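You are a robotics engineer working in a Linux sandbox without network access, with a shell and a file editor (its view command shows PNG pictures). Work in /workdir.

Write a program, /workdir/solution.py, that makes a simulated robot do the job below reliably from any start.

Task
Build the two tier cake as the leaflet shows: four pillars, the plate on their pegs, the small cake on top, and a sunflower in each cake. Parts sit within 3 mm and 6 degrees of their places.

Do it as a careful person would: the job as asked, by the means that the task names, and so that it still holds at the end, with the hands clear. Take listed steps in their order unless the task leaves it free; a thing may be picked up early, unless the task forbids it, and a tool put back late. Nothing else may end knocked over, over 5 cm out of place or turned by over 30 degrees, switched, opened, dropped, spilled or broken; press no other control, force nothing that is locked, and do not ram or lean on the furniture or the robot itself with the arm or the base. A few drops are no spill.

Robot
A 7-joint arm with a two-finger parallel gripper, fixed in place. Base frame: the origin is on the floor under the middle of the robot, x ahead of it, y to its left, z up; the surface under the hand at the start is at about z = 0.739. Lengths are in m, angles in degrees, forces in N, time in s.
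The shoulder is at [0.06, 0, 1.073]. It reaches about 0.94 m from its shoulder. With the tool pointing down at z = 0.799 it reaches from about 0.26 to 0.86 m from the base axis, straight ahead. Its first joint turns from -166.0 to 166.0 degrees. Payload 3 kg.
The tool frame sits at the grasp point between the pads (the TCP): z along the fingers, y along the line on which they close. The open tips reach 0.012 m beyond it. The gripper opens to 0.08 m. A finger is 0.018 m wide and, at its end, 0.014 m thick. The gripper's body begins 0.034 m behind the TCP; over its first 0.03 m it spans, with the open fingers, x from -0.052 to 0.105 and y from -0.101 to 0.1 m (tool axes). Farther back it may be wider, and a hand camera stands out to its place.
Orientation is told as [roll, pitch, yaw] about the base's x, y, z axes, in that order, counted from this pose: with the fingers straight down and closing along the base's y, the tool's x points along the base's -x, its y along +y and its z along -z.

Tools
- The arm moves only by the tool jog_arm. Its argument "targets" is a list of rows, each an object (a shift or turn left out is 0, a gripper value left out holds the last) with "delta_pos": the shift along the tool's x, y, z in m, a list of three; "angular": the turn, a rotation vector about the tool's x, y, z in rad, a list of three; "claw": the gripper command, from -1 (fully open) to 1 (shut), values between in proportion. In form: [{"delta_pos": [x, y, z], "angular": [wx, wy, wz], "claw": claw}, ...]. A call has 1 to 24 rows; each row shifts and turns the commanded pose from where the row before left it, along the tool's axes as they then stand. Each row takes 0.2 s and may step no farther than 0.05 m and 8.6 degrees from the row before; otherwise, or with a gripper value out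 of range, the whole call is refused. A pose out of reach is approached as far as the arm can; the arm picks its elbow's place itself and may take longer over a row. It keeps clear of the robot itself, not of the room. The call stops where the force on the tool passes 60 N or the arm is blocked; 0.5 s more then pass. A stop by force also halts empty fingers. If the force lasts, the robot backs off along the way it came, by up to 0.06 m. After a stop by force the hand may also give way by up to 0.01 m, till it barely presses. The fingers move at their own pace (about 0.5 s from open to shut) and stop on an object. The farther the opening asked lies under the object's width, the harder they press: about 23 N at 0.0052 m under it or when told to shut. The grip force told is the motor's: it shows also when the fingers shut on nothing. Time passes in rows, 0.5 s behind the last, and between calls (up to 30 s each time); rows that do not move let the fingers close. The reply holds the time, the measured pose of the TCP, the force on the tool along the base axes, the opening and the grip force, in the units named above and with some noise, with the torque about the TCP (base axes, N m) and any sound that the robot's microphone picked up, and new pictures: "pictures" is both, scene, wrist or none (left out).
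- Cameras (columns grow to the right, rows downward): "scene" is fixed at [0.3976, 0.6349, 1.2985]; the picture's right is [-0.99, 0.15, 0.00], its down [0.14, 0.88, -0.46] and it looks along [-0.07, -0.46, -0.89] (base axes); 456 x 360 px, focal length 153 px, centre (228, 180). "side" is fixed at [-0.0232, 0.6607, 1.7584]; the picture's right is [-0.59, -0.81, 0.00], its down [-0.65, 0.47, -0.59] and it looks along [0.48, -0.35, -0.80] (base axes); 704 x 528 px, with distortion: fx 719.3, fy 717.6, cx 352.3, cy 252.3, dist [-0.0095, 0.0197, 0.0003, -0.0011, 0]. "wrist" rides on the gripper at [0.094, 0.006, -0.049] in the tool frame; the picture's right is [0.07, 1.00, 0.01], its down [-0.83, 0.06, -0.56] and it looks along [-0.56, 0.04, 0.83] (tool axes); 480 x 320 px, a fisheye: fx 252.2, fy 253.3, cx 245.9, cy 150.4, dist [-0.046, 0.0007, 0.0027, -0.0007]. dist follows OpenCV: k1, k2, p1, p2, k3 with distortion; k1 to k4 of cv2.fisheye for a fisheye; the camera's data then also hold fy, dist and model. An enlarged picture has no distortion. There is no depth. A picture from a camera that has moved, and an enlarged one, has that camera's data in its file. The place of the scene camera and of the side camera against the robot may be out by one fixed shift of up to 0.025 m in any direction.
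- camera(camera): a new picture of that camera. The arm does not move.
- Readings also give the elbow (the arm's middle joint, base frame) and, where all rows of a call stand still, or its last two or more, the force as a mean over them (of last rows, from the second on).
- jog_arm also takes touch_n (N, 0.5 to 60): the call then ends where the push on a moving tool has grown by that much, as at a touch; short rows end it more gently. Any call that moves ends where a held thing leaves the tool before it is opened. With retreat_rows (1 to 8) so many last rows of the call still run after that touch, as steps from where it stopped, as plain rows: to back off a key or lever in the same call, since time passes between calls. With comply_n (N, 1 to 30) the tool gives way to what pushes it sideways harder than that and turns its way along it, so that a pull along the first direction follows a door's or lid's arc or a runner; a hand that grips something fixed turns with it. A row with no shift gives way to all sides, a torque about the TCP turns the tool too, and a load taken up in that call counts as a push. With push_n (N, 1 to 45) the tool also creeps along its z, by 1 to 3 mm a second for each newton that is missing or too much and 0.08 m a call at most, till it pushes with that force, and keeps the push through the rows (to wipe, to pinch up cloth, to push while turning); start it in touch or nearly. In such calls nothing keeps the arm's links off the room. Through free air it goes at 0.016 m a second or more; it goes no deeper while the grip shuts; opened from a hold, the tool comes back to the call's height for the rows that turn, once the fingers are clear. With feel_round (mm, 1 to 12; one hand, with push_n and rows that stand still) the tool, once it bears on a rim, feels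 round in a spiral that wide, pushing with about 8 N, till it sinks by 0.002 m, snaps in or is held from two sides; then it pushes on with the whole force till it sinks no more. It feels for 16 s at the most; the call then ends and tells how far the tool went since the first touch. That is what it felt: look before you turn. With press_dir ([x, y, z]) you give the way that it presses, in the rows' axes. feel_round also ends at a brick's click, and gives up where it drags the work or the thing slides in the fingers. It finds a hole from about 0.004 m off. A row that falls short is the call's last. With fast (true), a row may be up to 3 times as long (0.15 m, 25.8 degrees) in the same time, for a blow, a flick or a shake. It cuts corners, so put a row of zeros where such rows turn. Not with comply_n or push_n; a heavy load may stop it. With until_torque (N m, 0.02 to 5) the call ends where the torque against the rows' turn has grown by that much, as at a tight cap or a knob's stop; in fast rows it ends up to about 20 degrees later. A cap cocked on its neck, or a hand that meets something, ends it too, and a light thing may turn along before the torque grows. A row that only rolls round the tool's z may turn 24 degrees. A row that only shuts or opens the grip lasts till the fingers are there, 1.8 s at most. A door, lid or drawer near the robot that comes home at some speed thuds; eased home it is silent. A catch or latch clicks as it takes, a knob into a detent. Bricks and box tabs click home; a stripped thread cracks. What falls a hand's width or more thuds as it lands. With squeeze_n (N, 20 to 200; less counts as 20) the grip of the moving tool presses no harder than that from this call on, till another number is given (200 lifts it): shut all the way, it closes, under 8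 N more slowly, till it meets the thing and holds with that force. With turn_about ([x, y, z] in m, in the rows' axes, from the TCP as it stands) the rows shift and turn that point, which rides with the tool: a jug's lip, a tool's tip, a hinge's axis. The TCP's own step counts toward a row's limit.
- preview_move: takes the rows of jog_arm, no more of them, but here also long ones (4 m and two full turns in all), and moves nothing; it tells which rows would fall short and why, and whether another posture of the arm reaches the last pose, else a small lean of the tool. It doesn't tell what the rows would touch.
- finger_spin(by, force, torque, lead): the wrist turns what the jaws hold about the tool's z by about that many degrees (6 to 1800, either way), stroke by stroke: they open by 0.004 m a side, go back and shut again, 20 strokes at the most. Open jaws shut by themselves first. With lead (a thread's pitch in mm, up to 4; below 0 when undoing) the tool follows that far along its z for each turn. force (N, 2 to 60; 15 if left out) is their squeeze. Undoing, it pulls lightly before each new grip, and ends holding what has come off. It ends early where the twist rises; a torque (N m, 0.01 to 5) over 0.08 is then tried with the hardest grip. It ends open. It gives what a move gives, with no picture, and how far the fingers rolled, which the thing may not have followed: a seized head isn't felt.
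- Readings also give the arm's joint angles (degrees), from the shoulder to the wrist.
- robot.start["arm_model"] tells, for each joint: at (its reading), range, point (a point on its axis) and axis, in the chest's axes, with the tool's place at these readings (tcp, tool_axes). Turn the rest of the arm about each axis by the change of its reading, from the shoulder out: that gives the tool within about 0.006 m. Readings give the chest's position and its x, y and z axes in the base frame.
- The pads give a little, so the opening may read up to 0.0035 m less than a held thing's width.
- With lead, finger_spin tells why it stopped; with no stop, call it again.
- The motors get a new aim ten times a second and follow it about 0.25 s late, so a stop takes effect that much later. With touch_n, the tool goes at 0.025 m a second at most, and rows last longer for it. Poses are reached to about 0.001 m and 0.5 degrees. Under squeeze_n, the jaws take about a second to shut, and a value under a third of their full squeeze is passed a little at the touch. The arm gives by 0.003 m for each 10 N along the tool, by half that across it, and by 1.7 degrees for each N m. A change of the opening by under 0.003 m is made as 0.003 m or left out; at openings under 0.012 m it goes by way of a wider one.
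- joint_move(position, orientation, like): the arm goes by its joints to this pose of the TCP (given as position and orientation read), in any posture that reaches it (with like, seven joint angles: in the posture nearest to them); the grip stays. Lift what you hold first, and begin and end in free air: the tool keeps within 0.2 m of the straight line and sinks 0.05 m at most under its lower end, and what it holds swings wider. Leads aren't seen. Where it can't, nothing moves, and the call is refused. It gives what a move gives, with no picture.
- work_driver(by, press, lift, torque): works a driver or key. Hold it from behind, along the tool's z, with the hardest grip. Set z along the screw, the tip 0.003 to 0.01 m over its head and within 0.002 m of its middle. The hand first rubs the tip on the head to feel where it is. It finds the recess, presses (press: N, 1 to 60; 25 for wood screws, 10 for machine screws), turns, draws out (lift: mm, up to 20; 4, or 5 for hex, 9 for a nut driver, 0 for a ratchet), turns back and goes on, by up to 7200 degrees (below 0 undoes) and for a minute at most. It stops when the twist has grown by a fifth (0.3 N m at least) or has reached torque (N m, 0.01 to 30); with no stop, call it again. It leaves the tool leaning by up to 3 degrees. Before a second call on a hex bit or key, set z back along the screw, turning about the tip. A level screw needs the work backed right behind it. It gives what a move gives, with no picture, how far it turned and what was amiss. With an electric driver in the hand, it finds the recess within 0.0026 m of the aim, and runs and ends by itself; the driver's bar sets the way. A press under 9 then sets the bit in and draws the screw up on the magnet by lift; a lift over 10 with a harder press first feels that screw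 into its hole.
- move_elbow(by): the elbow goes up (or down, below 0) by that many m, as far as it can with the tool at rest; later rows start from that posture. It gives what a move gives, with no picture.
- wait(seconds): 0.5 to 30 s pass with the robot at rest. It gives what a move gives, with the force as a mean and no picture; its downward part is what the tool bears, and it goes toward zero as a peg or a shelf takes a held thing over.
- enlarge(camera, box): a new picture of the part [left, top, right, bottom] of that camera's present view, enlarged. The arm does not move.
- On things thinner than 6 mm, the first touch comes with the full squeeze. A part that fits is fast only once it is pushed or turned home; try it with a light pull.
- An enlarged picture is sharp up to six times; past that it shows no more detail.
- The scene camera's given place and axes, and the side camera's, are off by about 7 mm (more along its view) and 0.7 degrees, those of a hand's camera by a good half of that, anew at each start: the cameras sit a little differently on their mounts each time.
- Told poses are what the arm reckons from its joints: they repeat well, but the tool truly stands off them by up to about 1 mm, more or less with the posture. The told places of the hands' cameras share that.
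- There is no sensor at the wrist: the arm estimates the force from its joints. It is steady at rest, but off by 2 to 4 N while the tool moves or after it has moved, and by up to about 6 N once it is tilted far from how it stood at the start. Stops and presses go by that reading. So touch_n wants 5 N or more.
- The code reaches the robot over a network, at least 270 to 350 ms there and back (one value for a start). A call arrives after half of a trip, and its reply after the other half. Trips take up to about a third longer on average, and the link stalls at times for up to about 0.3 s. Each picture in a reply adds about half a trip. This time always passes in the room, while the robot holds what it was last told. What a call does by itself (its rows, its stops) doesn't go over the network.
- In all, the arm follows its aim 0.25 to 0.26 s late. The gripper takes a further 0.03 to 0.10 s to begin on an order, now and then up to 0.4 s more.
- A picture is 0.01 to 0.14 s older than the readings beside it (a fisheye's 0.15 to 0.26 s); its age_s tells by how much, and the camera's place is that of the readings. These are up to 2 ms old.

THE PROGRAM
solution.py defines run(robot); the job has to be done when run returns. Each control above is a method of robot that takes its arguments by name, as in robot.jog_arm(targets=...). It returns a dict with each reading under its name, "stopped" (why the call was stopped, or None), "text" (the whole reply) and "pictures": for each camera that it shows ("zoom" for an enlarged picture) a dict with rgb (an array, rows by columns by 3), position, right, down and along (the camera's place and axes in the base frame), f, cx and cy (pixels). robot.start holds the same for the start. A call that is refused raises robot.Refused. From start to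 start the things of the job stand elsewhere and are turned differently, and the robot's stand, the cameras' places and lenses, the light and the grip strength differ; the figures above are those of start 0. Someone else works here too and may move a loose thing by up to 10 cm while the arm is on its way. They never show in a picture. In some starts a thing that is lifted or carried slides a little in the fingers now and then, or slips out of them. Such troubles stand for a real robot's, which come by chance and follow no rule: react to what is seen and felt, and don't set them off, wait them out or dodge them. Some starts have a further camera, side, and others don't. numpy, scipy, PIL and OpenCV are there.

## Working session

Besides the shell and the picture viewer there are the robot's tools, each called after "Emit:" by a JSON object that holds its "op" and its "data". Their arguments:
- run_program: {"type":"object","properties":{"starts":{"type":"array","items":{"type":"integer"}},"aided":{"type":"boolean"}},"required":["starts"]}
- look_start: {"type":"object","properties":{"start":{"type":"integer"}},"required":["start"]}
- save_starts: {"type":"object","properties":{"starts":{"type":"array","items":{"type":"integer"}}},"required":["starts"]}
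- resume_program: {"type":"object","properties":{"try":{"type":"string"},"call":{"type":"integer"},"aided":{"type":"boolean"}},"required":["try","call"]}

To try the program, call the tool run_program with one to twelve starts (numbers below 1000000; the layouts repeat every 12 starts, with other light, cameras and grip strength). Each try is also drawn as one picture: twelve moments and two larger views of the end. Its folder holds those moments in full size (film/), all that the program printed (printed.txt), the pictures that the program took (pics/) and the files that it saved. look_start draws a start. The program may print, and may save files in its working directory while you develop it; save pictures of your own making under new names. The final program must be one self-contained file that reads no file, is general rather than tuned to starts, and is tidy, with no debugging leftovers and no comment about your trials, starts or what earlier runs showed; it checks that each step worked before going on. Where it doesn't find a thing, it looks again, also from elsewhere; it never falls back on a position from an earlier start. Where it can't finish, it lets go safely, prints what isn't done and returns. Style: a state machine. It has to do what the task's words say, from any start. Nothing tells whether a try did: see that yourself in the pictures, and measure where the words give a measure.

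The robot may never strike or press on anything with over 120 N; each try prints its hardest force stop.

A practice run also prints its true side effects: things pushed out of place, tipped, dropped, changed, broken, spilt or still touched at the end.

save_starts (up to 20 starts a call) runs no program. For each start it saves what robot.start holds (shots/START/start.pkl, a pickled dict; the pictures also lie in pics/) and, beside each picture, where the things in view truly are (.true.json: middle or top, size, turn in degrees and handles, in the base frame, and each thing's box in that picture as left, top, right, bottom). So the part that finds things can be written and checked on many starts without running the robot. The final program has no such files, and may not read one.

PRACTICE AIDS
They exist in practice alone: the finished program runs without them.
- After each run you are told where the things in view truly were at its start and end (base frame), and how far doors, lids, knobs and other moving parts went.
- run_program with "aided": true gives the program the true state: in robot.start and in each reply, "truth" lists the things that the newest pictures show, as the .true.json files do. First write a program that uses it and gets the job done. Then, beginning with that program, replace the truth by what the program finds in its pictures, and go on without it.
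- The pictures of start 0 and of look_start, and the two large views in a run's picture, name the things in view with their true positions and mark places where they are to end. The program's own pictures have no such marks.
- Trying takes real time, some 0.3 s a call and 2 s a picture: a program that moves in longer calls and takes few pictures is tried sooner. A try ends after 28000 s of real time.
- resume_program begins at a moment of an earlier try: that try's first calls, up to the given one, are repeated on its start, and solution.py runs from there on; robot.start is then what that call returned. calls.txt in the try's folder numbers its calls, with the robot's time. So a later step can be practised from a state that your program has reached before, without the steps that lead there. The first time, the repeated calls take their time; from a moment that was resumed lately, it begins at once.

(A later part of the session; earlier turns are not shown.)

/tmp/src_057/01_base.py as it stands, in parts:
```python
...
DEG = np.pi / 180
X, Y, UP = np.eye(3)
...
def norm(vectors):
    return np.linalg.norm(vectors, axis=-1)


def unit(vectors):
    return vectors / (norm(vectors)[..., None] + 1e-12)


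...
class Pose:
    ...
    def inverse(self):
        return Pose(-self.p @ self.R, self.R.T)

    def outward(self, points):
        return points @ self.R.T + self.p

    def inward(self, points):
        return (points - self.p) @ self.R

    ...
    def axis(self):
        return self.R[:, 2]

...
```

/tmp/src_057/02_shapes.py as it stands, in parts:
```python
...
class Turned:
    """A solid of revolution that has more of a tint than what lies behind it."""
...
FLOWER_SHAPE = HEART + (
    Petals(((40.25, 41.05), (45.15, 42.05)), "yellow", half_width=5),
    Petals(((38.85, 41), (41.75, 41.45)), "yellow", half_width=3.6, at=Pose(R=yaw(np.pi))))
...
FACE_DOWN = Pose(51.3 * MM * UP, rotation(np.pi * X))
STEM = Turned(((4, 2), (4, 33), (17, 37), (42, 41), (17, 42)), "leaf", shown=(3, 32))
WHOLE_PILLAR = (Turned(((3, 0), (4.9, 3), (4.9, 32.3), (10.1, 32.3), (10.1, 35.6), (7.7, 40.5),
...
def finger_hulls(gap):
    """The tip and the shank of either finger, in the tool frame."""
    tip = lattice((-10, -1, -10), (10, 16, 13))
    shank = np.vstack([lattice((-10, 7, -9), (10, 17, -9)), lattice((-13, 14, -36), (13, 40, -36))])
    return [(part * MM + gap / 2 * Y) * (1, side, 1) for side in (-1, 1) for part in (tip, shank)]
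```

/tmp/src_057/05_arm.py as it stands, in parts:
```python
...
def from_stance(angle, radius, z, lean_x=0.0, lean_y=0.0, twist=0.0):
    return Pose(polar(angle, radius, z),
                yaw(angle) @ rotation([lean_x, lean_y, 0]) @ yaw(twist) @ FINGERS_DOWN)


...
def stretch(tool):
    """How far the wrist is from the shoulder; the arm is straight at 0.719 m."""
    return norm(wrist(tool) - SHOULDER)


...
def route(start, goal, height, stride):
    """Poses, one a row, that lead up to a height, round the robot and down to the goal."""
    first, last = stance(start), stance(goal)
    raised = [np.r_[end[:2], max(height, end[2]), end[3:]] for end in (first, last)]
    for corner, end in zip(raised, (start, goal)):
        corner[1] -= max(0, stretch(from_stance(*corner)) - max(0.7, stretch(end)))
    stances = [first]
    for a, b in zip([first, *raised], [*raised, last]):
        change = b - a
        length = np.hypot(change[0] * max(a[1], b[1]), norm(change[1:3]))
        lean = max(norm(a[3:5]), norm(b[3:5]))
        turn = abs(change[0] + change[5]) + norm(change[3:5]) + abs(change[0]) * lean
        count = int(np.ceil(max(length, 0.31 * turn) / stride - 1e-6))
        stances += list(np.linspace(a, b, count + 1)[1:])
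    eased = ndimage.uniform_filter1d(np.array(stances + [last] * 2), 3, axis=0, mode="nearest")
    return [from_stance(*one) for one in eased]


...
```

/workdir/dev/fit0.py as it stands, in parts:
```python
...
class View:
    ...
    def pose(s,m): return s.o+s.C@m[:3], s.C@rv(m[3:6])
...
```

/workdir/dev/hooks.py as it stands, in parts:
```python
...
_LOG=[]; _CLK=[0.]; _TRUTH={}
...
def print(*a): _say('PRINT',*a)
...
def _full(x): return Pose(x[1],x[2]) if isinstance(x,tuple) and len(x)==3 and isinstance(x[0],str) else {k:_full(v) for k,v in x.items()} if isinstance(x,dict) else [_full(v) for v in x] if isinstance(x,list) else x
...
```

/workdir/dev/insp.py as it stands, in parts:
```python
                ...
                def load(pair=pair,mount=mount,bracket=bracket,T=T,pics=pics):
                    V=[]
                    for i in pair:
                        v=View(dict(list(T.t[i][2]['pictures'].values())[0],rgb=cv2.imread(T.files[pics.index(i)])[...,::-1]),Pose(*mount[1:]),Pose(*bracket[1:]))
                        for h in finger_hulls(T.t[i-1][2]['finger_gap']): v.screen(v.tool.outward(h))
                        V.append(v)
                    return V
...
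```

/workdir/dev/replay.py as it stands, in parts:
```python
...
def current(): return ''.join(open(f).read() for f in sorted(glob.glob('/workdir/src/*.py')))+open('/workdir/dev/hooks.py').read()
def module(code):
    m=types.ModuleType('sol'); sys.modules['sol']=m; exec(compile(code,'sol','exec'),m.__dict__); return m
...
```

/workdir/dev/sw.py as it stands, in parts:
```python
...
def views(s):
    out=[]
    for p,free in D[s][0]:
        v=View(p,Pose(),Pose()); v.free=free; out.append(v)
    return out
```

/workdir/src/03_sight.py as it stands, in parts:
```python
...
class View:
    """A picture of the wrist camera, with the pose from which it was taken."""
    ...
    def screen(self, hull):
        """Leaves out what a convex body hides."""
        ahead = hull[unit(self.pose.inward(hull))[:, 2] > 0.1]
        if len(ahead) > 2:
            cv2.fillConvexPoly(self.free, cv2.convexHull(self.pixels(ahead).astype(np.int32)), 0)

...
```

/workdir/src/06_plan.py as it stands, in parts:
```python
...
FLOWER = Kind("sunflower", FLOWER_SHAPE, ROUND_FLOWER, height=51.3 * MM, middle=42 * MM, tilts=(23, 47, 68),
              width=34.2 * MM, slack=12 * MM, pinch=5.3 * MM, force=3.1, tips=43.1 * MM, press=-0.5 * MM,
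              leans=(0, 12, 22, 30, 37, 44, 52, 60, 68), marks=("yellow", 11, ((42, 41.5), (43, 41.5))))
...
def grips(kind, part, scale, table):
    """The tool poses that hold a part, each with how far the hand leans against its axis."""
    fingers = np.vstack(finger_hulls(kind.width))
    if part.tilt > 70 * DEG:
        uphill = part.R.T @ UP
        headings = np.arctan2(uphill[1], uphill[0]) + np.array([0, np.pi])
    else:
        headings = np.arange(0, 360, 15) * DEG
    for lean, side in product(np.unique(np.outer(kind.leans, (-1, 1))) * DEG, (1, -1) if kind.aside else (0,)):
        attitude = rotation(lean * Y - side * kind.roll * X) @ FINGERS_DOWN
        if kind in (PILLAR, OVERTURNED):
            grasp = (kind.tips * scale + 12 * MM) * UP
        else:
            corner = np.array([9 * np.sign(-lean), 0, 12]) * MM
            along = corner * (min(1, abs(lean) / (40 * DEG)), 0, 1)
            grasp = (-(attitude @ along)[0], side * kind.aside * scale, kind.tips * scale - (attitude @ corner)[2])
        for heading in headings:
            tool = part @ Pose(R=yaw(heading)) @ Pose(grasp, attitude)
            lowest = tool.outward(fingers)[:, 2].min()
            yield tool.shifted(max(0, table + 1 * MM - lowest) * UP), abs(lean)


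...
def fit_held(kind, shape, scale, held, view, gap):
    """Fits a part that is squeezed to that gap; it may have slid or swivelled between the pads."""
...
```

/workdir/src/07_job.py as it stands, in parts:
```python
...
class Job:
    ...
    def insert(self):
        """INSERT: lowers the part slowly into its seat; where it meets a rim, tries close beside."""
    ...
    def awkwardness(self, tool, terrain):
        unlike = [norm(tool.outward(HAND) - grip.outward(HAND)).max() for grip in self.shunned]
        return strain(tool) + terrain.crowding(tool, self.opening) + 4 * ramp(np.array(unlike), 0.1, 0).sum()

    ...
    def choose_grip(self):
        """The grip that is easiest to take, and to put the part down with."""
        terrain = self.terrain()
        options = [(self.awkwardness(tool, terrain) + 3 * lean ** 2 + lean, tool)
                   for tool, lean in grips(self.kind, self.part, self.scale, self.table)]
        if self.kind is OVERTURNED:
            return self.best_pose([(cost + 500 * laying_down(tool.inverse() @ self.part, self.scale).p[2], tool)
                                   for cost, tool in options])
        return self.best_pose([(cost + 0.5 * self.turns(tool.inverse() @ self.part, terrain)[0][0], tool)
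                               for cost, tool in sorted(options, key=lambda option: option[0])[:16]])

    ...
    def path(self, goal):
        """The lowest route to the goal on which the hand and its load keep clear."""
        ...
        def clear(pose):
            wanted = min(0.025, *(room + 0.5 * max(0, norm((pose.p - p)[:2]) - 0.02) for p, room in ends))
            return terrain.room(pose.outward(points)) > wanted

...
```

View /tmp/a.png

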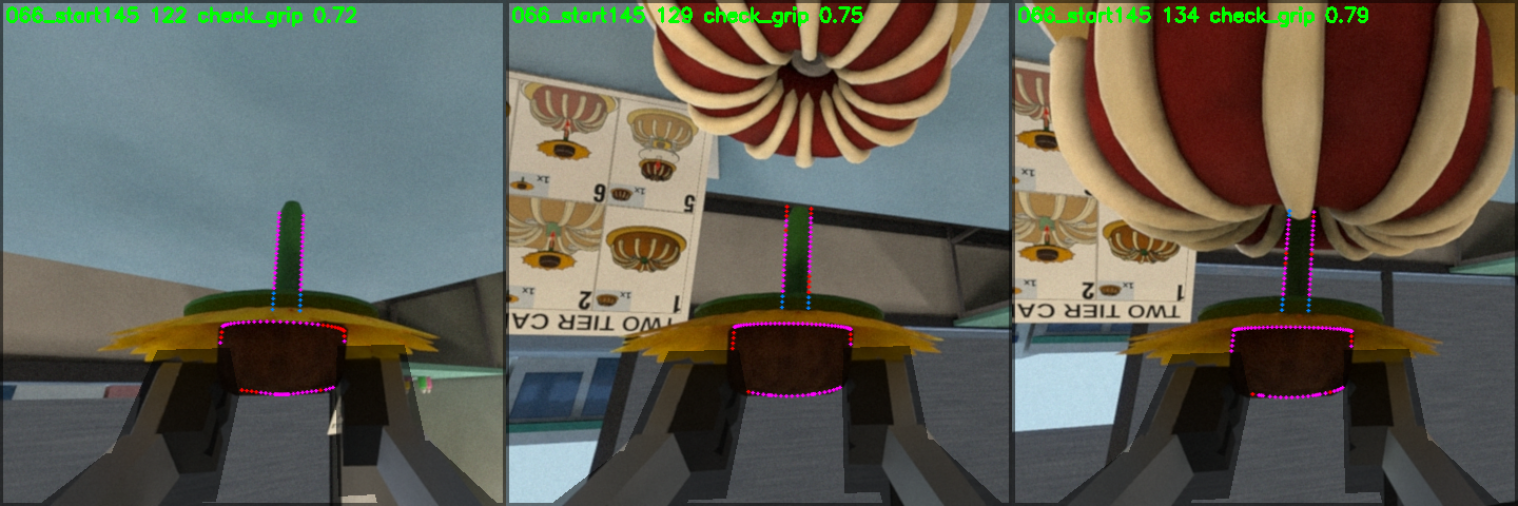

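```bash
cd /workdir && cat dev/cakeset.py; cat src/03_sight.py
```

```text
# collects the views of the small cake: in hand (H), at verify (V), at find (F)
import sys,re; sys.path.insert(0,'/workdir/dev')
import glob,pickle,cv2,numpy as np
out=[]; KIND={'c':('small','red','cake'),'f':('sunfl','sunfl','flower')}[sys.argv.pop(1)]
for D in sorted(sum((glob.glob('/workdir/runs/'+p+'_*') for p in sys.argv[1:]),[])):
    try: T=pickle.load(open(D+'/tape.pkl','rb')); S=pickle.load(open(D+'/snap.pkl','rb'))
    except Exception: continue
    files=[f for f in sorted(glob.glob(D+'/pics/*.png'),key=lambda f:int(f.split('/')[-1].split('_')[0])) if '/000_' not in f]
    pics=[i for i,t in enumerate(T) if t[0] in('camera','enlarge')]
    if len(files)!=len(pics): print('skip',D,len(files),len(pics)); continue
    F=dict(zip(pics,files))
    L=[(m.group(1),m.group(2),int(m.group(3))) for m in re.finditer(r'STATE (\w+) (.*) call (\d+)',open(D+'/log.txt').read())]
    for (s,n,a),(s2,_,b) in zip(L,L[1:]):
        if n.startswith(KIND[0]) and a in S and s in('carry','insert','verify','find','pick'):
            name,d,spots,built,mount,bracket,fix=S[a]; V=[]
            for i in range(a+1,b+1):
                if i in F:
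                    r=[t[2] for t in T[:i] if 'finger_gap' in t[2]][-1]
                    V.append(dict(file=F[i],pic=list(T[i][2]['pictures'].values())[0],gap=r['finger_gap'],force=r['gripper_force'],truth=min((t for t in T[i][2].get('truth') or [] if t['name'].startswith(KIND[1])),default=None,key=lambda t:np.linalg.norm(np.array(t['centre'])-r['position']))))
            out.append(dict(run=D[-12:],state=s,call=a,d=d,mount=mount,bracket=bracket,views=V))
pickle.dump(out,open('/workdir/dev/%sset.pkl'%KIND[2],'wb')); print(len(out))
# ---------------------------------------------------------------------------------- outline fits

class View:
    """A picture of the wrist camera, with the pose from which it was taken."""

    def __init__(self, picture, mount, bracket):
        axes = np.array([picture["right"], picture["down"], picture["along"]], float).T
        self.told = Pose(picture["position"], Rotation.from_matrix(axes).as_matrix())
        self.pose = self.told @ mount
        self.tool = self.told @ bracket.inverse()
        self.lens = Lens(picture)
        self.rgb = np.asarray(picture["rgb"], np.float32)
        self.free = np.zeros(self.rgb.shape[:2], np.uint8)
        self.free[3:-3, 3:-3] = 1
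        self.cache = {}

    def pixels(self, points):
        return self.lens.pixels(self.pose.inward(points))

    def screen(self, hull):
        """Leaves out what a convex body hides."""
        ahead = hull[unit(self.pose.inward(hull))[:, 2] > 0.1]
        if len(ahead) > 2:
            cv2.fillConvexPoly(self.free, cv2.convexHull(self.pixels(ahead).astype(np.int32)), 0)

    def at(self, image, pixels):
        rows, columns = self.free.shape
        whole = np.rint(pixels).astype(int)
        return image[whole[..., 1].clip(0, rows - 1), whole[..., 0].clip(0, columns - 1)]

    def tint(self, name):
        if name not in self.cache:
            smooth = cv2.GaussianBlur(self.rgb, (0, 0), 0.8)
            self.cache[name] = TINTS[name](*np.moveaxis(np.log(smooth + 40), 2, 0))
        return self.cache[name]

    def slopes(self, name, blur):
        """The height of the tint's steps along the columns and the rows."""
        if (name, blur) not in self.cache:
            down, right = np.gradient(cv2.GaussianBlur(self.tint(name), (0, 0), blur))
            self.cache[name, blur] = np.dstack([right, down]) * (2.5 * blur * self.free[..., None])
        return self.cache[name, blur]


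class Lens:
    def __init__(self, picture):
        self.focal = np.array([picture["f"], picture.get("fy") or picture["f"]], float)
        self.centre = np.array([picture["cx"], picture["cy"]]) - 0.5
        self.fisheye = picture["dist"] if picture.get("model") == "fisheye" else None
        self.size = np.array(np.shape(picture["rgb"])[1::-1])

    def pixels(self, points):
        if self.fisheye is None:
            return self.centre + self.focal * points[..., :2] / np.maximum(points[..., 2:], 1e-3)
        angle = np.minimum(np.arctan2(norm(points[..., :2]), points[..., 2]), 1.4)
        bent = angle * np.polyval([*self.fisheye[::-1], 1], angle ** 2)
        return self.centre + self.focal * unit(points[..., :2]) * bent[..., None]


class Trace:
    """The outline of one solid as it should show in one view."""
    CONTRAST = 0.12

    def __init__(self, solid, pose, scale, view):
        points, normals = solid.outline(np.linalg.solve(pose.R, view.pose.p - pose.p) / scale)
        self.solid, self.view = solid, view
        self.points, self.normals = pose.outward(points * scale), normals @ pose.R.T
        self.pixels = view.pixels(self.points)
        self.per_mm = view.pixels(self.points + MM * self.normals) - self.pixels

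    def votes(self, shifts, blur):
        """How much of the outline meets an edge, for each shift in the picture."""
        blur = max(1, round(blur * (1 + self.solid.rough / 2)))
        slopes = self.view.at(self.view.slopes(self.solid.tint, blur), self.pixels[::2] + shifts[:, None])
        normals = unit(self.per_mm[::2])
        across = -(slopes * normals).sum(2)
        across = np.maximum(across, -self.solid.contrary * across)
        along = slopes[..., 0] * normals[:, 1] - slopes[..., 1] * normals[:, 0]
        return np.tanh(np.maximum(across - abs(along), 0) / (3 * self.CONTRAST)).sum(1)

    def find_edges(self, shift, window):
        """Notes how far outside each visible point the edge lies (mm), and how sure it is."""
        seen = self.view.at(self.view.free, self.pixels + shift) > 0
        self.points, self.normals = self.points[seen], self.normals[seen]
        self.pixels, self.per_mm = self.pixels[seen], self.per_mm[seen]
        self.misses = self.sure = np.zeros(0)
        if not seen.any():
            return self
        step = 0.5 / norm(self.per_mm).mean()
        half = int((window + self.solid.rough) / step) + 2
        offsets = np.arange(-half - 8, half + 9) * step
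        probes = (self.pixels + shift)[:, None] + self.per_mm[:, None] * offsets[:, None]
        tints = ndimage.map_coordinates(self.view.tint(self.solid.tint),
                                        [probes[..., 1], probes[..., 0]], order=1, mode="nearest")
        fall = -10 * ndimage.gaussian_filter1d(tints, 2.5, order=1)[:, 7:-7]
        fall = np.maximum(fall, -self.solid.contrary * fall)
        rows, peak = np.arange(len(fall)), fall[:, 1:-1].argmax(1) + 1
        before, top, after = fall[rows, peak - 1], fall[rows, peak], fall[rows, peak + 1]
        between = np.clip(0.5 * (after - before) / (2 * top - before - after + 1e-9), -1, 1)
        self.misses = (peak - 1 - half + between) * step + self.per_mm @ shift / norm(self.per_mm) ** 2
        self.sure = np.clip(top / self.CONTRAST - 0.3, 0, 1) * (top >= np.maximum(before, after))
        return self

    def jacobian(self, frame):
        """How far (mm) the points move outward as the thing shifts (mm) and turns (degrees)."""
        normals = self.normals @ frame.R
        return np.hstack([normals, np.cross(frame.inward(self.points), normals) * DEG / MM])

    def squash_jacobian(self, centre, squash):
        """How far (mm) the points move outward as the squash changes."""
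        arms = (centre - self.points) / MM
        return arms * (self.normals @ squash)[:, None] + self.normals * (arms @ squash)[:, None]


def squashed(pose, centre, squash):
    """The frame of a soft thing that is narrowed along the vector squash, by its length squared."""
    return Pose(centre, np.eye(3) - np.outer(squash, squash)) @ pose.shifted(-centre)


def nudged(pose, frame, step):
    """The pose after a shift (mm) and turn (degrees) in the given frame."""
    return frame @ Pose(step[:3] * MM, rotation(step[3:6] * DEG)) @ frame.inverse() @ pose


def best_shift(shape, pose, scale, view, within):
    """The shift in the picture, up to so many mm, at which the outline fits best, and its score."""
    per_mm = view.lens.focal[0] * MM / max(view.pose.inward(pose.p)[2], 0.05)
    step = max(0.8, within / 14)
    offsets = np.arange(-(within // step), within // step + 1) * step * per_mm
    shifts = np.stack(np.meshgrid(offsets, offsets), axis=-1).reshape(-1, 2)
    traces = [Trace(solid, pose, scale, view) for solid in shape]
    votes = sum(trace.votes(shifts, 0.7 * step * per_mm) for trace in traces)
    return shifts[votes.argmax()], 2 * votes.max() / sum(len(trace.points) + 1 for trace in traces)


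def robust_step(traces, jacobian, drift, spread, window):
    """One least squares step that ignores stray edges; each kind of outline may show a bit fat."""
    profiles = list(dict.fromkeys(trace.solid.profile for trace in traces))
    kinds = np.concatenate([np.full(len(t.misses), profiles.index(t.solid.profile)) for t in traces])
    rough = np.concatenate([np.full(len(t.misses), t.solid.rough) for t in traces])
    misses = np.concatenate([trace.misses for trace in traces])
    weights = np.concatenate([trace.sure for trace in traces]) / (0.4 + 0.4 * rough) ** 2
    rows = np.hstack([jacobian, np.eye(len(profiles))[kinds]])
    stiffness = np.r_[spread, np.full(len(profiles), 0.15)] ** -2.0
    pull = stiffness * np.r_[drift, np.zeros(len(profiles))]
    trust = 1.0
    for softness in (2, 1, 0.5, 0.3, 0.2, 0.2, 0.2, 0.2):
        weighted = rows.T * (weights * trust)
        step = np.linalg.solve(weighted @ rows + np.diag(stiffness), weighted @ misses - pull)
        trust = 1 / (1 + ((misses - rows @ step) / (softness * window + rough)) ** 2)
    return step[:len(drift)]


@dataclass
class Fit:
    pose: Pose
    quality: float   # the share of the visible outline that lies on an edge
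    traces: list

    @property
    def error(self):
        return np.minimum(abs(np.concatenate([[1.0]] + [trace.misses for trace in self.traces])), 0.6).mean()


def agreement(traces):
    hits = sum((t.sure * (abs(t.misses) < 0.6 + t.solid.rough)).sum() for t in traces)
    return hits / (sum(len(trace.misses) for trace in traces) + 5)


def fit(shape, scale, guesses, views, spread, within, frame=None, squash=np.zeros(3)):
    """Fits a shape to the views, starting from the most promising of the guessed poses.

    spread: how far the pose may lie off the guess (mm and degrees), in the axes of frame.
    within: how far (mm) to search for the outline in each view.
    squash: a guess at how a soft thing is narrowed about the origin of frame.
    Of several views each may slip a little, since the arm does not know its pose exactly.
    """
    pivot = frame or Pose(guesses[0].p)
    starts = [(guess, [best_shift(shape, squashed(guess, pivot.p, squash), scale, view, within) for view in views])
              for guess in guesses]
    starts.sort(key=lambda start: -sum(score for _, score in start[1]))
    spread = np.r_[spread, np.full(3, 0.05), np.full(3 * len(views), 0.6 if len(views) > 1 else 0.01)]
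    fits = []
    for pose, found in starts[:3]:
        shifts, drift = [shift for shift, _ in found], np.zeros(len(spread))
        pivot = frame or Pose(pose.p)
        for window in (2.5, 2.0, 1.5, 1.0, 0.8, None):
            soft = pivot.p, squash + drift[6:9]
            shown = squashed(pose, *soft)
            traces = [Trace(solid, shown.shifted(slip * MM), scale, view).find_edges(shift, window or 2.0)
                      for view, shift, slip in zip(views, shifts, drift[9:].reshape(-1, 3)) for solid in shape]
            if window:
                jacobian = np.vstack([np.c_[t.jacobian(pivot), t.squash_jacobian(*soft),
                                            np.kron([t.view is v for v in views], t.normals)] for t in traces])
                step = robust_step(traces, jacobian, drift, spread, window)
                pose, drift, shifts = nudged(pose, pivot, step), drift + step, np.zeros((len(views), 2))
        fits.append(Fit(pose, agreement(traces), traces))
    return max(fits, key=lambda one: one.quality)


def calibrate(views, cake, scale, mount):
    """Finds the large cake's pose, the kit's scale and the camera's error on its bracket together."""
    shifts = [best_shift(LARGE_CAKE, cake, scale, view, 10)[0] for view in views]
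    spread = [50, 50, 15, 0.1, 0.1, 20, 3, 3, 7, 0.5, 0.5, 0.5, 4]
    for window in (3.0, 2.5, 2.0, 1.5, 1.0, 0.8, 0.8):
        traces = [Trace(solid, cake, scale, view).find_edges(shift, window)
                  for view, shift in zip(views, shifts) for solid in LARGE_CAKE]
        pivot = Pose(cake.p)
        jacobian = np.vstack([np.c_[t.jacobian(pivot), -t.jacobian(t.view.pose),
                                    ((t.points - cake.p) * t.normals).sum(1) / MM / 100] for t in traces])
        drift = np.r_[0, 0, 0, swing(UP, cake.axis) / DEG,
                      mount.p / MM, rotation_vector(mount.R) / DEG, 100 * (scale - 1)]
        step = robust_step(traces, jacobian, drift, spread, window)
        cake, mount = nudged(cake, pivot, step), mount @ nudged(Pose(), Pose(), step[6:])
        scale, shifts = scale * (1 + step[12] / 100), np.zeros((len(views), 2))
        for view in views:
            view.pose = view.told @ mount
    traces = [Trace(solid, cake, scale, view).find_edges(np.zeros(2), 2.0)
              for view in views for solid in LARGE_CAKE]
    return Fit(cake, agreement(traces), traces), scale, mount


def turned_to_marks(pose, scale, views, tint, count, rings):
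    """The pose, turned about its axis so that x points at one of so many evenly spaced marks."""
    samples = 720 // count
    points = pose.outward(np.array([r * circle(count * samples) + z * UP for r, z in rings]) * MM * scale)
    tints = np.array([view.at(view.tint(tint), view.pixels(points)) for view in views])
    folded = ndimage.gaussian_filter1d(tints.reshape(-1, samples).mean(0), 7, mode="wrap")
    return pose @ Pose(R=yaw(2 * np.pi * folded.argmax() / (count * samples)))


def measured_icing(pose, scale, view):
    """The small cake's icing, with each strand at the angle at which it shows."""
    rings = np.array([r * circle(1440) + z * UP for r, z in ICING.profile[-3:]])
    tints = view.at(view.tint(ICING.tint), view.pixels(pose.outward(rings * MM * scale)))
    iced = tints > (np.percentile(tints, 30) + np.percentile(tints, 85)) / 2
    share = ndimage.gaussian_filter1d(iced.mean(0), 18, mode="wrap")
    peaks = (share == ndimage.maximum_filter1d(share, 120, mode="wrap")) & (share > 0.3)
    return replace(ICING, angles=tuple(np.flatnonzero(peaks) * 2 * np.pi / len(share)))
```

```bash
cd /workdir && python dev/cakeset.py f 040 050 056 057 059 066 && cat > dev/e42.py <<'E'
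import sys; sys.path.insert(0,'/workdir/dev')
from replay import *
m=module(current()); globals().update({k:v for k,v in m.__dict__.items() if k not in('print','__name__')})
D=[d for d in pickle.load(open('/workdir/dev/flowerset.pkl','rb')) if d['state']=='carry' and len(d['views'])==3 and not d['d']['_over']]
B=Turned(((4,2),(4,33.3),(27.2,33.3),(27.2,36.5),(42,41),(17,42)),"leaf",shown=(3,33.5))
V={'old':FLOWER_SHAPE+(STEM,),'back':FLOWER_SHAPE+(B,)}
R=[]
for d in D:
    S=d['d']['scale']; held0=_full(d['d']['held']); views=[]
    for v in (d['views'][0],d['views'][2]):
        view=View(dict(v['pic'],rgb=cv2.imread(v['file'])[...,::-1]),_full(d['mount']),_full(d['bracket']))
        for h in finger_hulls(v['gap']): view.screen(view.tool.outward(h))
        views.append((view,v))
    if not v['truth']: continue
    ang=np.degrees(np.arcsin(unit((view.tool@held0).inward(view.pose.p)-.042*UP)[2]))
    row=[d['run'],ang]
    for k,shape in V.items():
        held=held0
        for view,v in views:
            F=fit_held(FLOWER,shape,S,held,view,v['gap']+.13e-3*v['force']); held=view.tool.inverse()@F.pose
        t=v['truth']; e=(F.pose.outward(.02565*S*UP)-t['centre'])*1e3
        row+=[F.pose.tilt/DEG-t['tilt'],norm(e[:2]),F.quality]
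    R.append(row); m._LOG.clear()
pickle.dump(R,open('/tmp/e42.pkl','wb'))
A=np.array([r[1:] for r in R])
for lo,hi in((-90,-15),(-15,8),(8,20),(20,35),(35,55),(55,90)):
    a=A[(A[:,0]>=lo)&(A[:,0]<hi)]
    if len(a): print(lo,hi,len(a),'rms',np.sqrt((a[:,1:]**2).mean(0)).round(2),'max',abs(a[:,[1,2,4,5]]).max(0).round(1))
for r in R:
    if r[1]<20 or max(abs(r[2]),abs(r[5]))>3.5: print(r[0],np.round(r[1:],2))
E
time python dev/e42.py
```

```text
794Traceback (most recent call last):
  File "/workdir/dev/e42.py", line 4, in <module>
    D=[d for d in pickle.load(open('/workdir/dev/flowerset.pkl','rb')) if d['state']=='carry' and len(d['views'])==3 and not d['d']['_over']]
                                                                                                                             ~~~~~~^^^^^^^^^
KeyError: '_over'

real	0m0.264s
user	0m0.446s
sys	0m0.024s
```

```bash
cd /workdir && sed -i "s/d\['d'\]\['_over'\]/d['d'].get('_over')/" dev/e42.py && time python dev/e42.py
```

```text
-15 8 5 rms [7.46 2.97 0.77 1.27 1.63 0.83] max [14.6  5.1  1.8  2.8]
8 20 2 rms [0.66 0.39 0.87 0.78 0.31 0.9 ] max [0.9 0.4 0.9 0.4]
20 35 59 rms [ 2.46 55.42  0.89  1.9  55.29  0.9 ] max [ 18.5 425.6  14.  424.6]
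35 55 26 rms [0.42 0.88 0.93 0.42 0.88 0.93] max [1.  1.7 1.  1.7]
55 90 43 rms [0.68 0.75 0.9  0.68 0.75 0.9 ] max [1.8 1.6 1.8 1.6]
/040_start73 [  7.18 -14.64   5.12   0.77   1.67   1.55   0.88]
/040_start74 [ 33.44 -18.46 425.63   0.24 -13.98 424.59   0.24]
/040_start85 [ 5.67 -1.08  2.31  0.78  0.7   1.16  0.87]
/040_start86 [ 8.08 -0.25  0.34  0.87 -0.63  0.09  0.92]
056_start105 [-8.   -1.13  0.89  0.67 -0.66  1.25  0.51]
059_start133 [ 6.56 -1.73  0.26  0.87 -1.09  0.52  0.96]
066_start145 [5.53 7.62 3.43 0.75 1.79 2.77 0.84]
066_start147 [19.66  0.9   0.43  0.87  0.9   0.43  0.88]
real	0m47.843s
user	0m47.645s
sys	0m0.356s
```

```bash
cd /workdir && python - <<'E'
exec(open('tools/ed.py').read())
def sub(p,a,b):
    s=open(p).read(); assert s.count(a)==1,(p,a,s.count(a)); open(p,'w').write(s.replace(a,b))
sub('src/02_shapes.py','STEM = Turned(((4, 2), (4, 33), (17, 37), (42, 41), (17, 42)), "leaf", shown=(3, 32))','STEM = Turned(((4, 2), (4, 33.3), (27.2, 33.3), (27.2, 36.5), (42, 41), (17, 42)), "leaf", shown=(3, 33.5))')
sub('src/06_plan.py','"""The tool poses that hold a part, each with how far the hand leans against its axis."""','"""The tool poses that hold a part, each with a cost for leaning, the more so with the camera low."""')
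sub('src/06_plan.py',"* UP), abs(lean)","* UP), 3 * lean ** 2 + max(lean, -3 * lean)")
sub('src/07_job.py',"""        options = [(self.awkwardness(tool, terrain) + 3 * lean ** 2 + lean, tool)
                   for tool, lean in grips(""","""        options = [(self.awkwardness(tool, terrain) + cost, tool)
                   for tool, cost in grips(""")
sub('src/05_arm.py',"""        corner[1] -= max(0, stretch(from_stance(*corner)) - max(0.7, stretch(end)))
""","""        allowed = max(0.65, stretch(end) - 0.5 * (corner[2] - end.p[2]))   # a long arm folds as it rises
        corner[1] -= max(0, stretch(from_stance(*corner)) - allowed)
""")
E
./mk; python dev/smoke.py 066_start139 | tail -1; python - <<'E'
import re,glob
for D in sorted(glob.glob('/workdir/runs/066_*')): print(D[-3:],open(D+'/log.txt').read().count('STATE nudge'),end='; ')
E
python tools/heldtrue.py 066; cat src/04_find.py
```

```text
 747.4 PRINT the cake is built
136 1; 137 0; 138 0; 139 0; 140 0; 141 1; 142 0; 143 0; 144 0; 145 0; 146 0; 147 0; 136  |   3/3 (-1 +1 +1)q89    1/1 (-1 -1 +1)q89    0/1 (-1 -0 -0)q89    0/0 (-1 -1 +0)q87 
137  |   3/3 (-1 -0 +2)q90    0/1 (-1 -1 +2)q88    0/1 (-1 -0 +2)q88    0/1 (-2 -0 +2)q88 
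138  |   3/3 (-1 -1 +1)q90    0/1 (-1 -1 +1)q92    3/2 (-1 -0 -0)q91    1/0 (-0 -1 -1)q91 
139  |   3/3 (+1 +2 +2)q88    1/1 (-0 +1 +2)q87    0/1 (+0 +1 +2)q87    1/1 (+0 +1 +3)q87 
140  |   3/2 (-1 -0 -0)q85    4/4 (-2 -0 -0)q91    1/0 (-1 -0 -1)q92    0/1 (-1 -0 -1)q93 
141  |   6/5 (-1 +1 +1)q85    1/1 (-1 +1 +1)q84    0/1 (-2 +1 +1)q87    0/1 (-2 +1 +1)q89 
142  |   4/4 (-1 +0 +2)q92    1/0 (-1 +1 +1)q94    1/1 (-1 +0 +1)q94    0/1 (-1 +0 +1)q93 
143  |   5/4 (-1 -1 +2)q83    1/3 (-2 -2 +1)q87    0/2 (-1 -2 +1)q87    0/2 (-1 -1 +2)q85 
144  |   2/3 (-0 +1 -0)q87    2/1 (+0 +1 -2)q89    1/2 (+1 +1 -2)q89    1/3 (+1 +1 -2)q91 
145  |   3/3 (+0 -2 -0)q85    2/1 (+0 -2 -1)q88    1/3 (+1 -3 -3)q90    3/6 (+1 -3 -4)q89 
146  |   4/4 (+0 -1 +0)q91    1/1 (+1 -1 -1)q93    1/1 (+0 -1 -2)q93    1/1 (+1 -1 -1)q94 
147  |  13/14(-1 +0 +2)q91    1/2 (-1 +0 +1)q93    1/1 (-1 -0 +1)q93    0/1 (-0 +0 +0)q92 


# -------------------------------------------------------------------------------- rough finding

def ramp(value, low, high):
    return np.clip((value - low) / (high - low), 0, 1)


def colour_maps(view):
    """How much each pixel looks like each stuff; the hand's own fingers tell what white is."""
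    fingers = view.rgb[3:-3, 3:-3][view.free[3:-3, 3:-3] == 0]
    balanced = view.rgb * 180 / np.percentile(fingers, 75, axis=0)
    r, g, b = np.moveaxis(cv2.GaussianBlur(balanced.astype(np.float32), (0, 0), 0.6), 2, 0)
    warm = (r - b) / (r + b + 20)
    cloth = ndimage.minimum_filter(ndimage.uniform_filter(warm, 5), 41)
    light = r / np.median(r[warm < np.percentile(warm[b > 90], 30)])
    pale = ramp(warm - cloth, 0.035, 0.07) * ramp(warm, 0.14, 0.09) * ramp(light, 0.85, 1.1)
    return {
        "sponge": ramp(warm, 0.3, 0.42) * ramp(g / (r + 5), 0.4, 0.5),
        "velvet": ramp((r - g) / (r + g + 20), 0.2, 0.3) * ramp((r + b - 2 * g) / (r + 20), 0.1, 0.25),
        "petal": ramp((g - b) / (g + 20), 0.42, 0.55) * ramp(g, 50, 80) * ramp(r - g, -10, 5),
        "stick": ndimage.grey_opening(pale, 3),
        "bare": ramp(warm, -0.02, -0.06),
        "thing": ramp(warm, 0.0, 0.04) * ramp(light, 0.75, 0.95),
        "print": ndimage.grey_closing(ramp(ndimage.black_tophat(np.log(g + 20), 11), 0.1, 0.25), 15),
        "white": TINTS["white"](*np.log(np.array([r, g, b]) + 40)),
    }


class Chart:
    """Top views of the table, made from a sweep of plain pictures, and the things that they show."""
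    CELL = 3 * MM
    CORNER = np.array([-0.36, -0.93])
    SIZE = (460, 620)

    def __init__(self, views, table, scale):
        self.views, self.table, self.scale = views, table, scale
        self.maps = [colour_maps(view) for view in views]
        self.xy = self.CORNER + np.moveaxis(np.indices(self.SIZE), 0, 2) * self.CELL
        self.area = self.within(SHOULDER, 0.98)     # where things are looked for
        self.fixtures = np.full(self.SIZE, table)   # how high the blocks and the leaflet stand
        self.clearings = []                         # the middles of bare patches of the table

    def cells(self, points):
        cells = np.rint((points[:, :2] - self.CORNER) / self.CELL).astype(np.int32)
        return cells.clip(0, np.array(self.SIZE, np.int32) - 1)

    def within(self, point, radius):
        return norm(self.xy - point[:2]) < radius

    def layers(self, stuff, height):
        """For each view, what it shows at that height over the table, and where it sees at all."""
        points = np.dstack([self.xy, np.full(self.SIZE, self.table + height)])
        for view, maps in zip(self.views, self.maps):
            pixels = view.pixels(points).astype(np.float32)
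            seen = cv2.remap(view.free, pixels, None, cv2.INTER_NEAREST)
            yield (cv2.remap(maps[stuff], pixels, None, cv2.INTER_LINEAR),
                   seen * ramp(norm(points - view.pose.p), 0.95, 0.6))

    @staticmethod
    def merged(layers):
        values, weights = (np.array(column) for column in zip(*layers))
        return ((values * weights).sum(0) / (weights.sum(0) + 0.3)).astype(np.float32)

    def level(self, stuff, height):
        return self.merged(self.layers(stuff, height))

    def ring_mean(self, image, inner, outer):
        half = int(outer * self.scale / self.CELL)
        radii = norm(np.indices((2 * half + 1,) * 2).T - half) * self.CELL / self.scale
        ring = (radii >= inner) & (radii <= outer)
        return cv2.filter2D(image, -1, ring / ring.sum())

    def peaks(self, scores, least, apart, most):
        """The best places in {height: score}, the best first."""
        heights, stack = list(scores), np.array(list(scores.values()))
        best, found = stack.max(0) * self.area, []
        while best.max() > least and len(found) < most:
            row, column = np.unravel_index(best.argmax(), self.SIZE)
            found.append(np.r_[self.xy[row, column], self.table + heights[stack[:, row, column].argmax()]])
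            best[self.within(found[-1], apart)] = 0
        return found

    def blobs(self, stuff, heights, ring, around):
        levels = {height: self.level(stuff, height) for height in heights}
        return {height: self.ring_mean(level, *ring) - self.ring_mean(level, *around)
                for height, level in levels.items()}

    def large_cakes(self):
        return self.peaks(self.blobs("sponge", [0.03], (0, 0.125), (0.15, 0.17)), 0.25, 0.2, 1)

    def small_cakes(self):
        return self.peaks(self.blobs("velvet", [0.03, 0.06], (0, 0.056), (0.062, 0.075)), 0.06, 0.1, 2)

    def plates(self):
        layers = []
        for white, seen in self.layers("white", 0.005):
            steps = []
            for way in circle(24)[:, :2] * self.scale / self.CELL:
                inside, rim, outside = (np.roll(white, np.rint(-way * radius).astype(int), (0, 1))
                                        for radius in (0.045, 0.072, 0.085))
                steps.append(ramp(np.minimum(inside, rim) - outside, 0.0, 0.12))
            layers.append((np.mean(steps, axis=0), ndimage.minimum_filter(seen, 40)))
        return self.peaks({0.005: self.merged(layers)}, 0.6, 0.1, 2)

    def flowers(self):
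        found = []
        for _ in range(3):
            scores = self.blobs("petal", [0.028, 0.042, 0.075], (0.018, 0.04), (0.046, 0.06))
            scores[0.042] *= 1.15
            for middle in self.peaks(scores, 0.08, 0.1, 1):
                self.set_aside(middle + 0.052 * self.scale * circle(24))
                found.append(middle)
        return found

    def flowers_on(self, cake):
        scores = self.blobs("petal", [0.06, 0.095, 0.13], (0.02, 0.04), (0, 0.014))
        return self.peaks({z: score * self.within(cake, 0.16) for z, score in scores.items()}, 0.25, 0.06, 3)

    def pillars(self):
        """The standing ones, then the lying ones."""
        levels = [self.level("stick", height * self.scale) for height in (0.04, 0.07, 0.1)]
        score = np.cbrt(np.prod([self.ring_mean(level, 0, 0.007) for level in levels], axis=0))
        standing = self.peaks({0.068: score - self.ring_mean(score, 0.016, 0.024)}, 0.25, 0.038, 5)
        for middle in standing:
            self.set_aside(np.vstack([middle + 0.016 * circle(12) + z * UP for z in (-0.035, 0.035)]))
        return standing + self.peaks(self.blobs("stick", [0.01], (0, 0.03), (0.045, 0.06)), 0.12, 0.05, 4)

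    def bare_patches(self, cake):
        room = ndimage.distance_transform_edt(self.level("bare", 0.0) > 0.4) * self.CELL
        return self.peaks({0.0: room * self.within(SHOULDER, 0.68) * self.within(cake, 0.5)}, 0.06, 0.06, 8)

    def leaflet(self):
        """The middle of the leaflet's front edge: a straight border with print behind it."""
        printed = self.level("print", 0.0)
        covered = np.maximum(printed, self.level("thing", 0.0))
        offsets = np.moveaxis(np.indices((171, 171)) - 85, 0, 2) * self.CELL
        options = []
        for heading in np.arange(-120, 120, 5) * DEG:
            depth, side = np.moveaxis(offsets @ yaw(heading)[:2, :2], 2, 0)
            sheet = (abs(depth - 0.08) < 0.07) * (abs(side) < 0.2)
            border = np.sign(depth) * (abs(depth) < 0.03) * (abs(side) < 0.2)
            score = (cv2.filter2D(printed, -1, sheet / sheet.sum())
                     * cv2.filter2D(covered, -1, border / abs(border).sum()))
            options.append((score.max(), heading, *self.xy.reshape(-1, 2)[score.argmax()]))
        _, heading, x, y = max(options)
        return Pose((x, y, self.table), yaw(heading))

    def set_aside(self, hull):
        """Takes a thing that has been found out of all views."""
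        for view in self.views:
            view.screen(hull)

    def raised(self, heights, hull):
        """The heights, with a convex body stood among them in five terraces."""
        for z in np.linspace(hull[:, 2].min(), hull[:, 2].max(), 6)[:-1]:
            mask = np.zeros(self.SIZE, np.uint8)
            cv2.fillConvexPoly(mask, cv2.convexHull(self.cells(hull[hull[:, 2] >= z])[:, ::-1]), 1)
            heights = np.maximum(heights, mask * (z + np.ptp(hull[:, 2]) / 5))
        return heights

    def loose_parts(self, cake):
        """Rough middles of the flowers, pillars, plate and small cake; also charts the rest."""
        self.area &= self.within(cake, 0.74)
        self.clearings = self.bare_patches(cake)
        plates, small_cakes, on_cake = self.plates(), self.small_cakes(), self.flowers_on(cake)
        self.set_aside(cake + LARGE_CAKE_BODY.hull() * self.scale * (1.05, 1.05, 1))
        for middle in plates[:1] + small_cakes[:1]:
            self.set_aside(np.r_[middle[:2], max(middle[2] - 0.03, self.table)] + 0.088 * self.scale * circle(24))
        leaflet = self.leaflet().outward(LEAFLET)
        self.set_aside(leaflet)
        flowers = self.flowers() + on_cake
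        blocks = ndimage.grey_opening(self.level("thing", 0.035) > 0.45, 5)
        self.fixtures = self.raised(self.table + 0.045 * blocks, leaflet)
        return flowers, self.pillars(), plates, small_cakes
```

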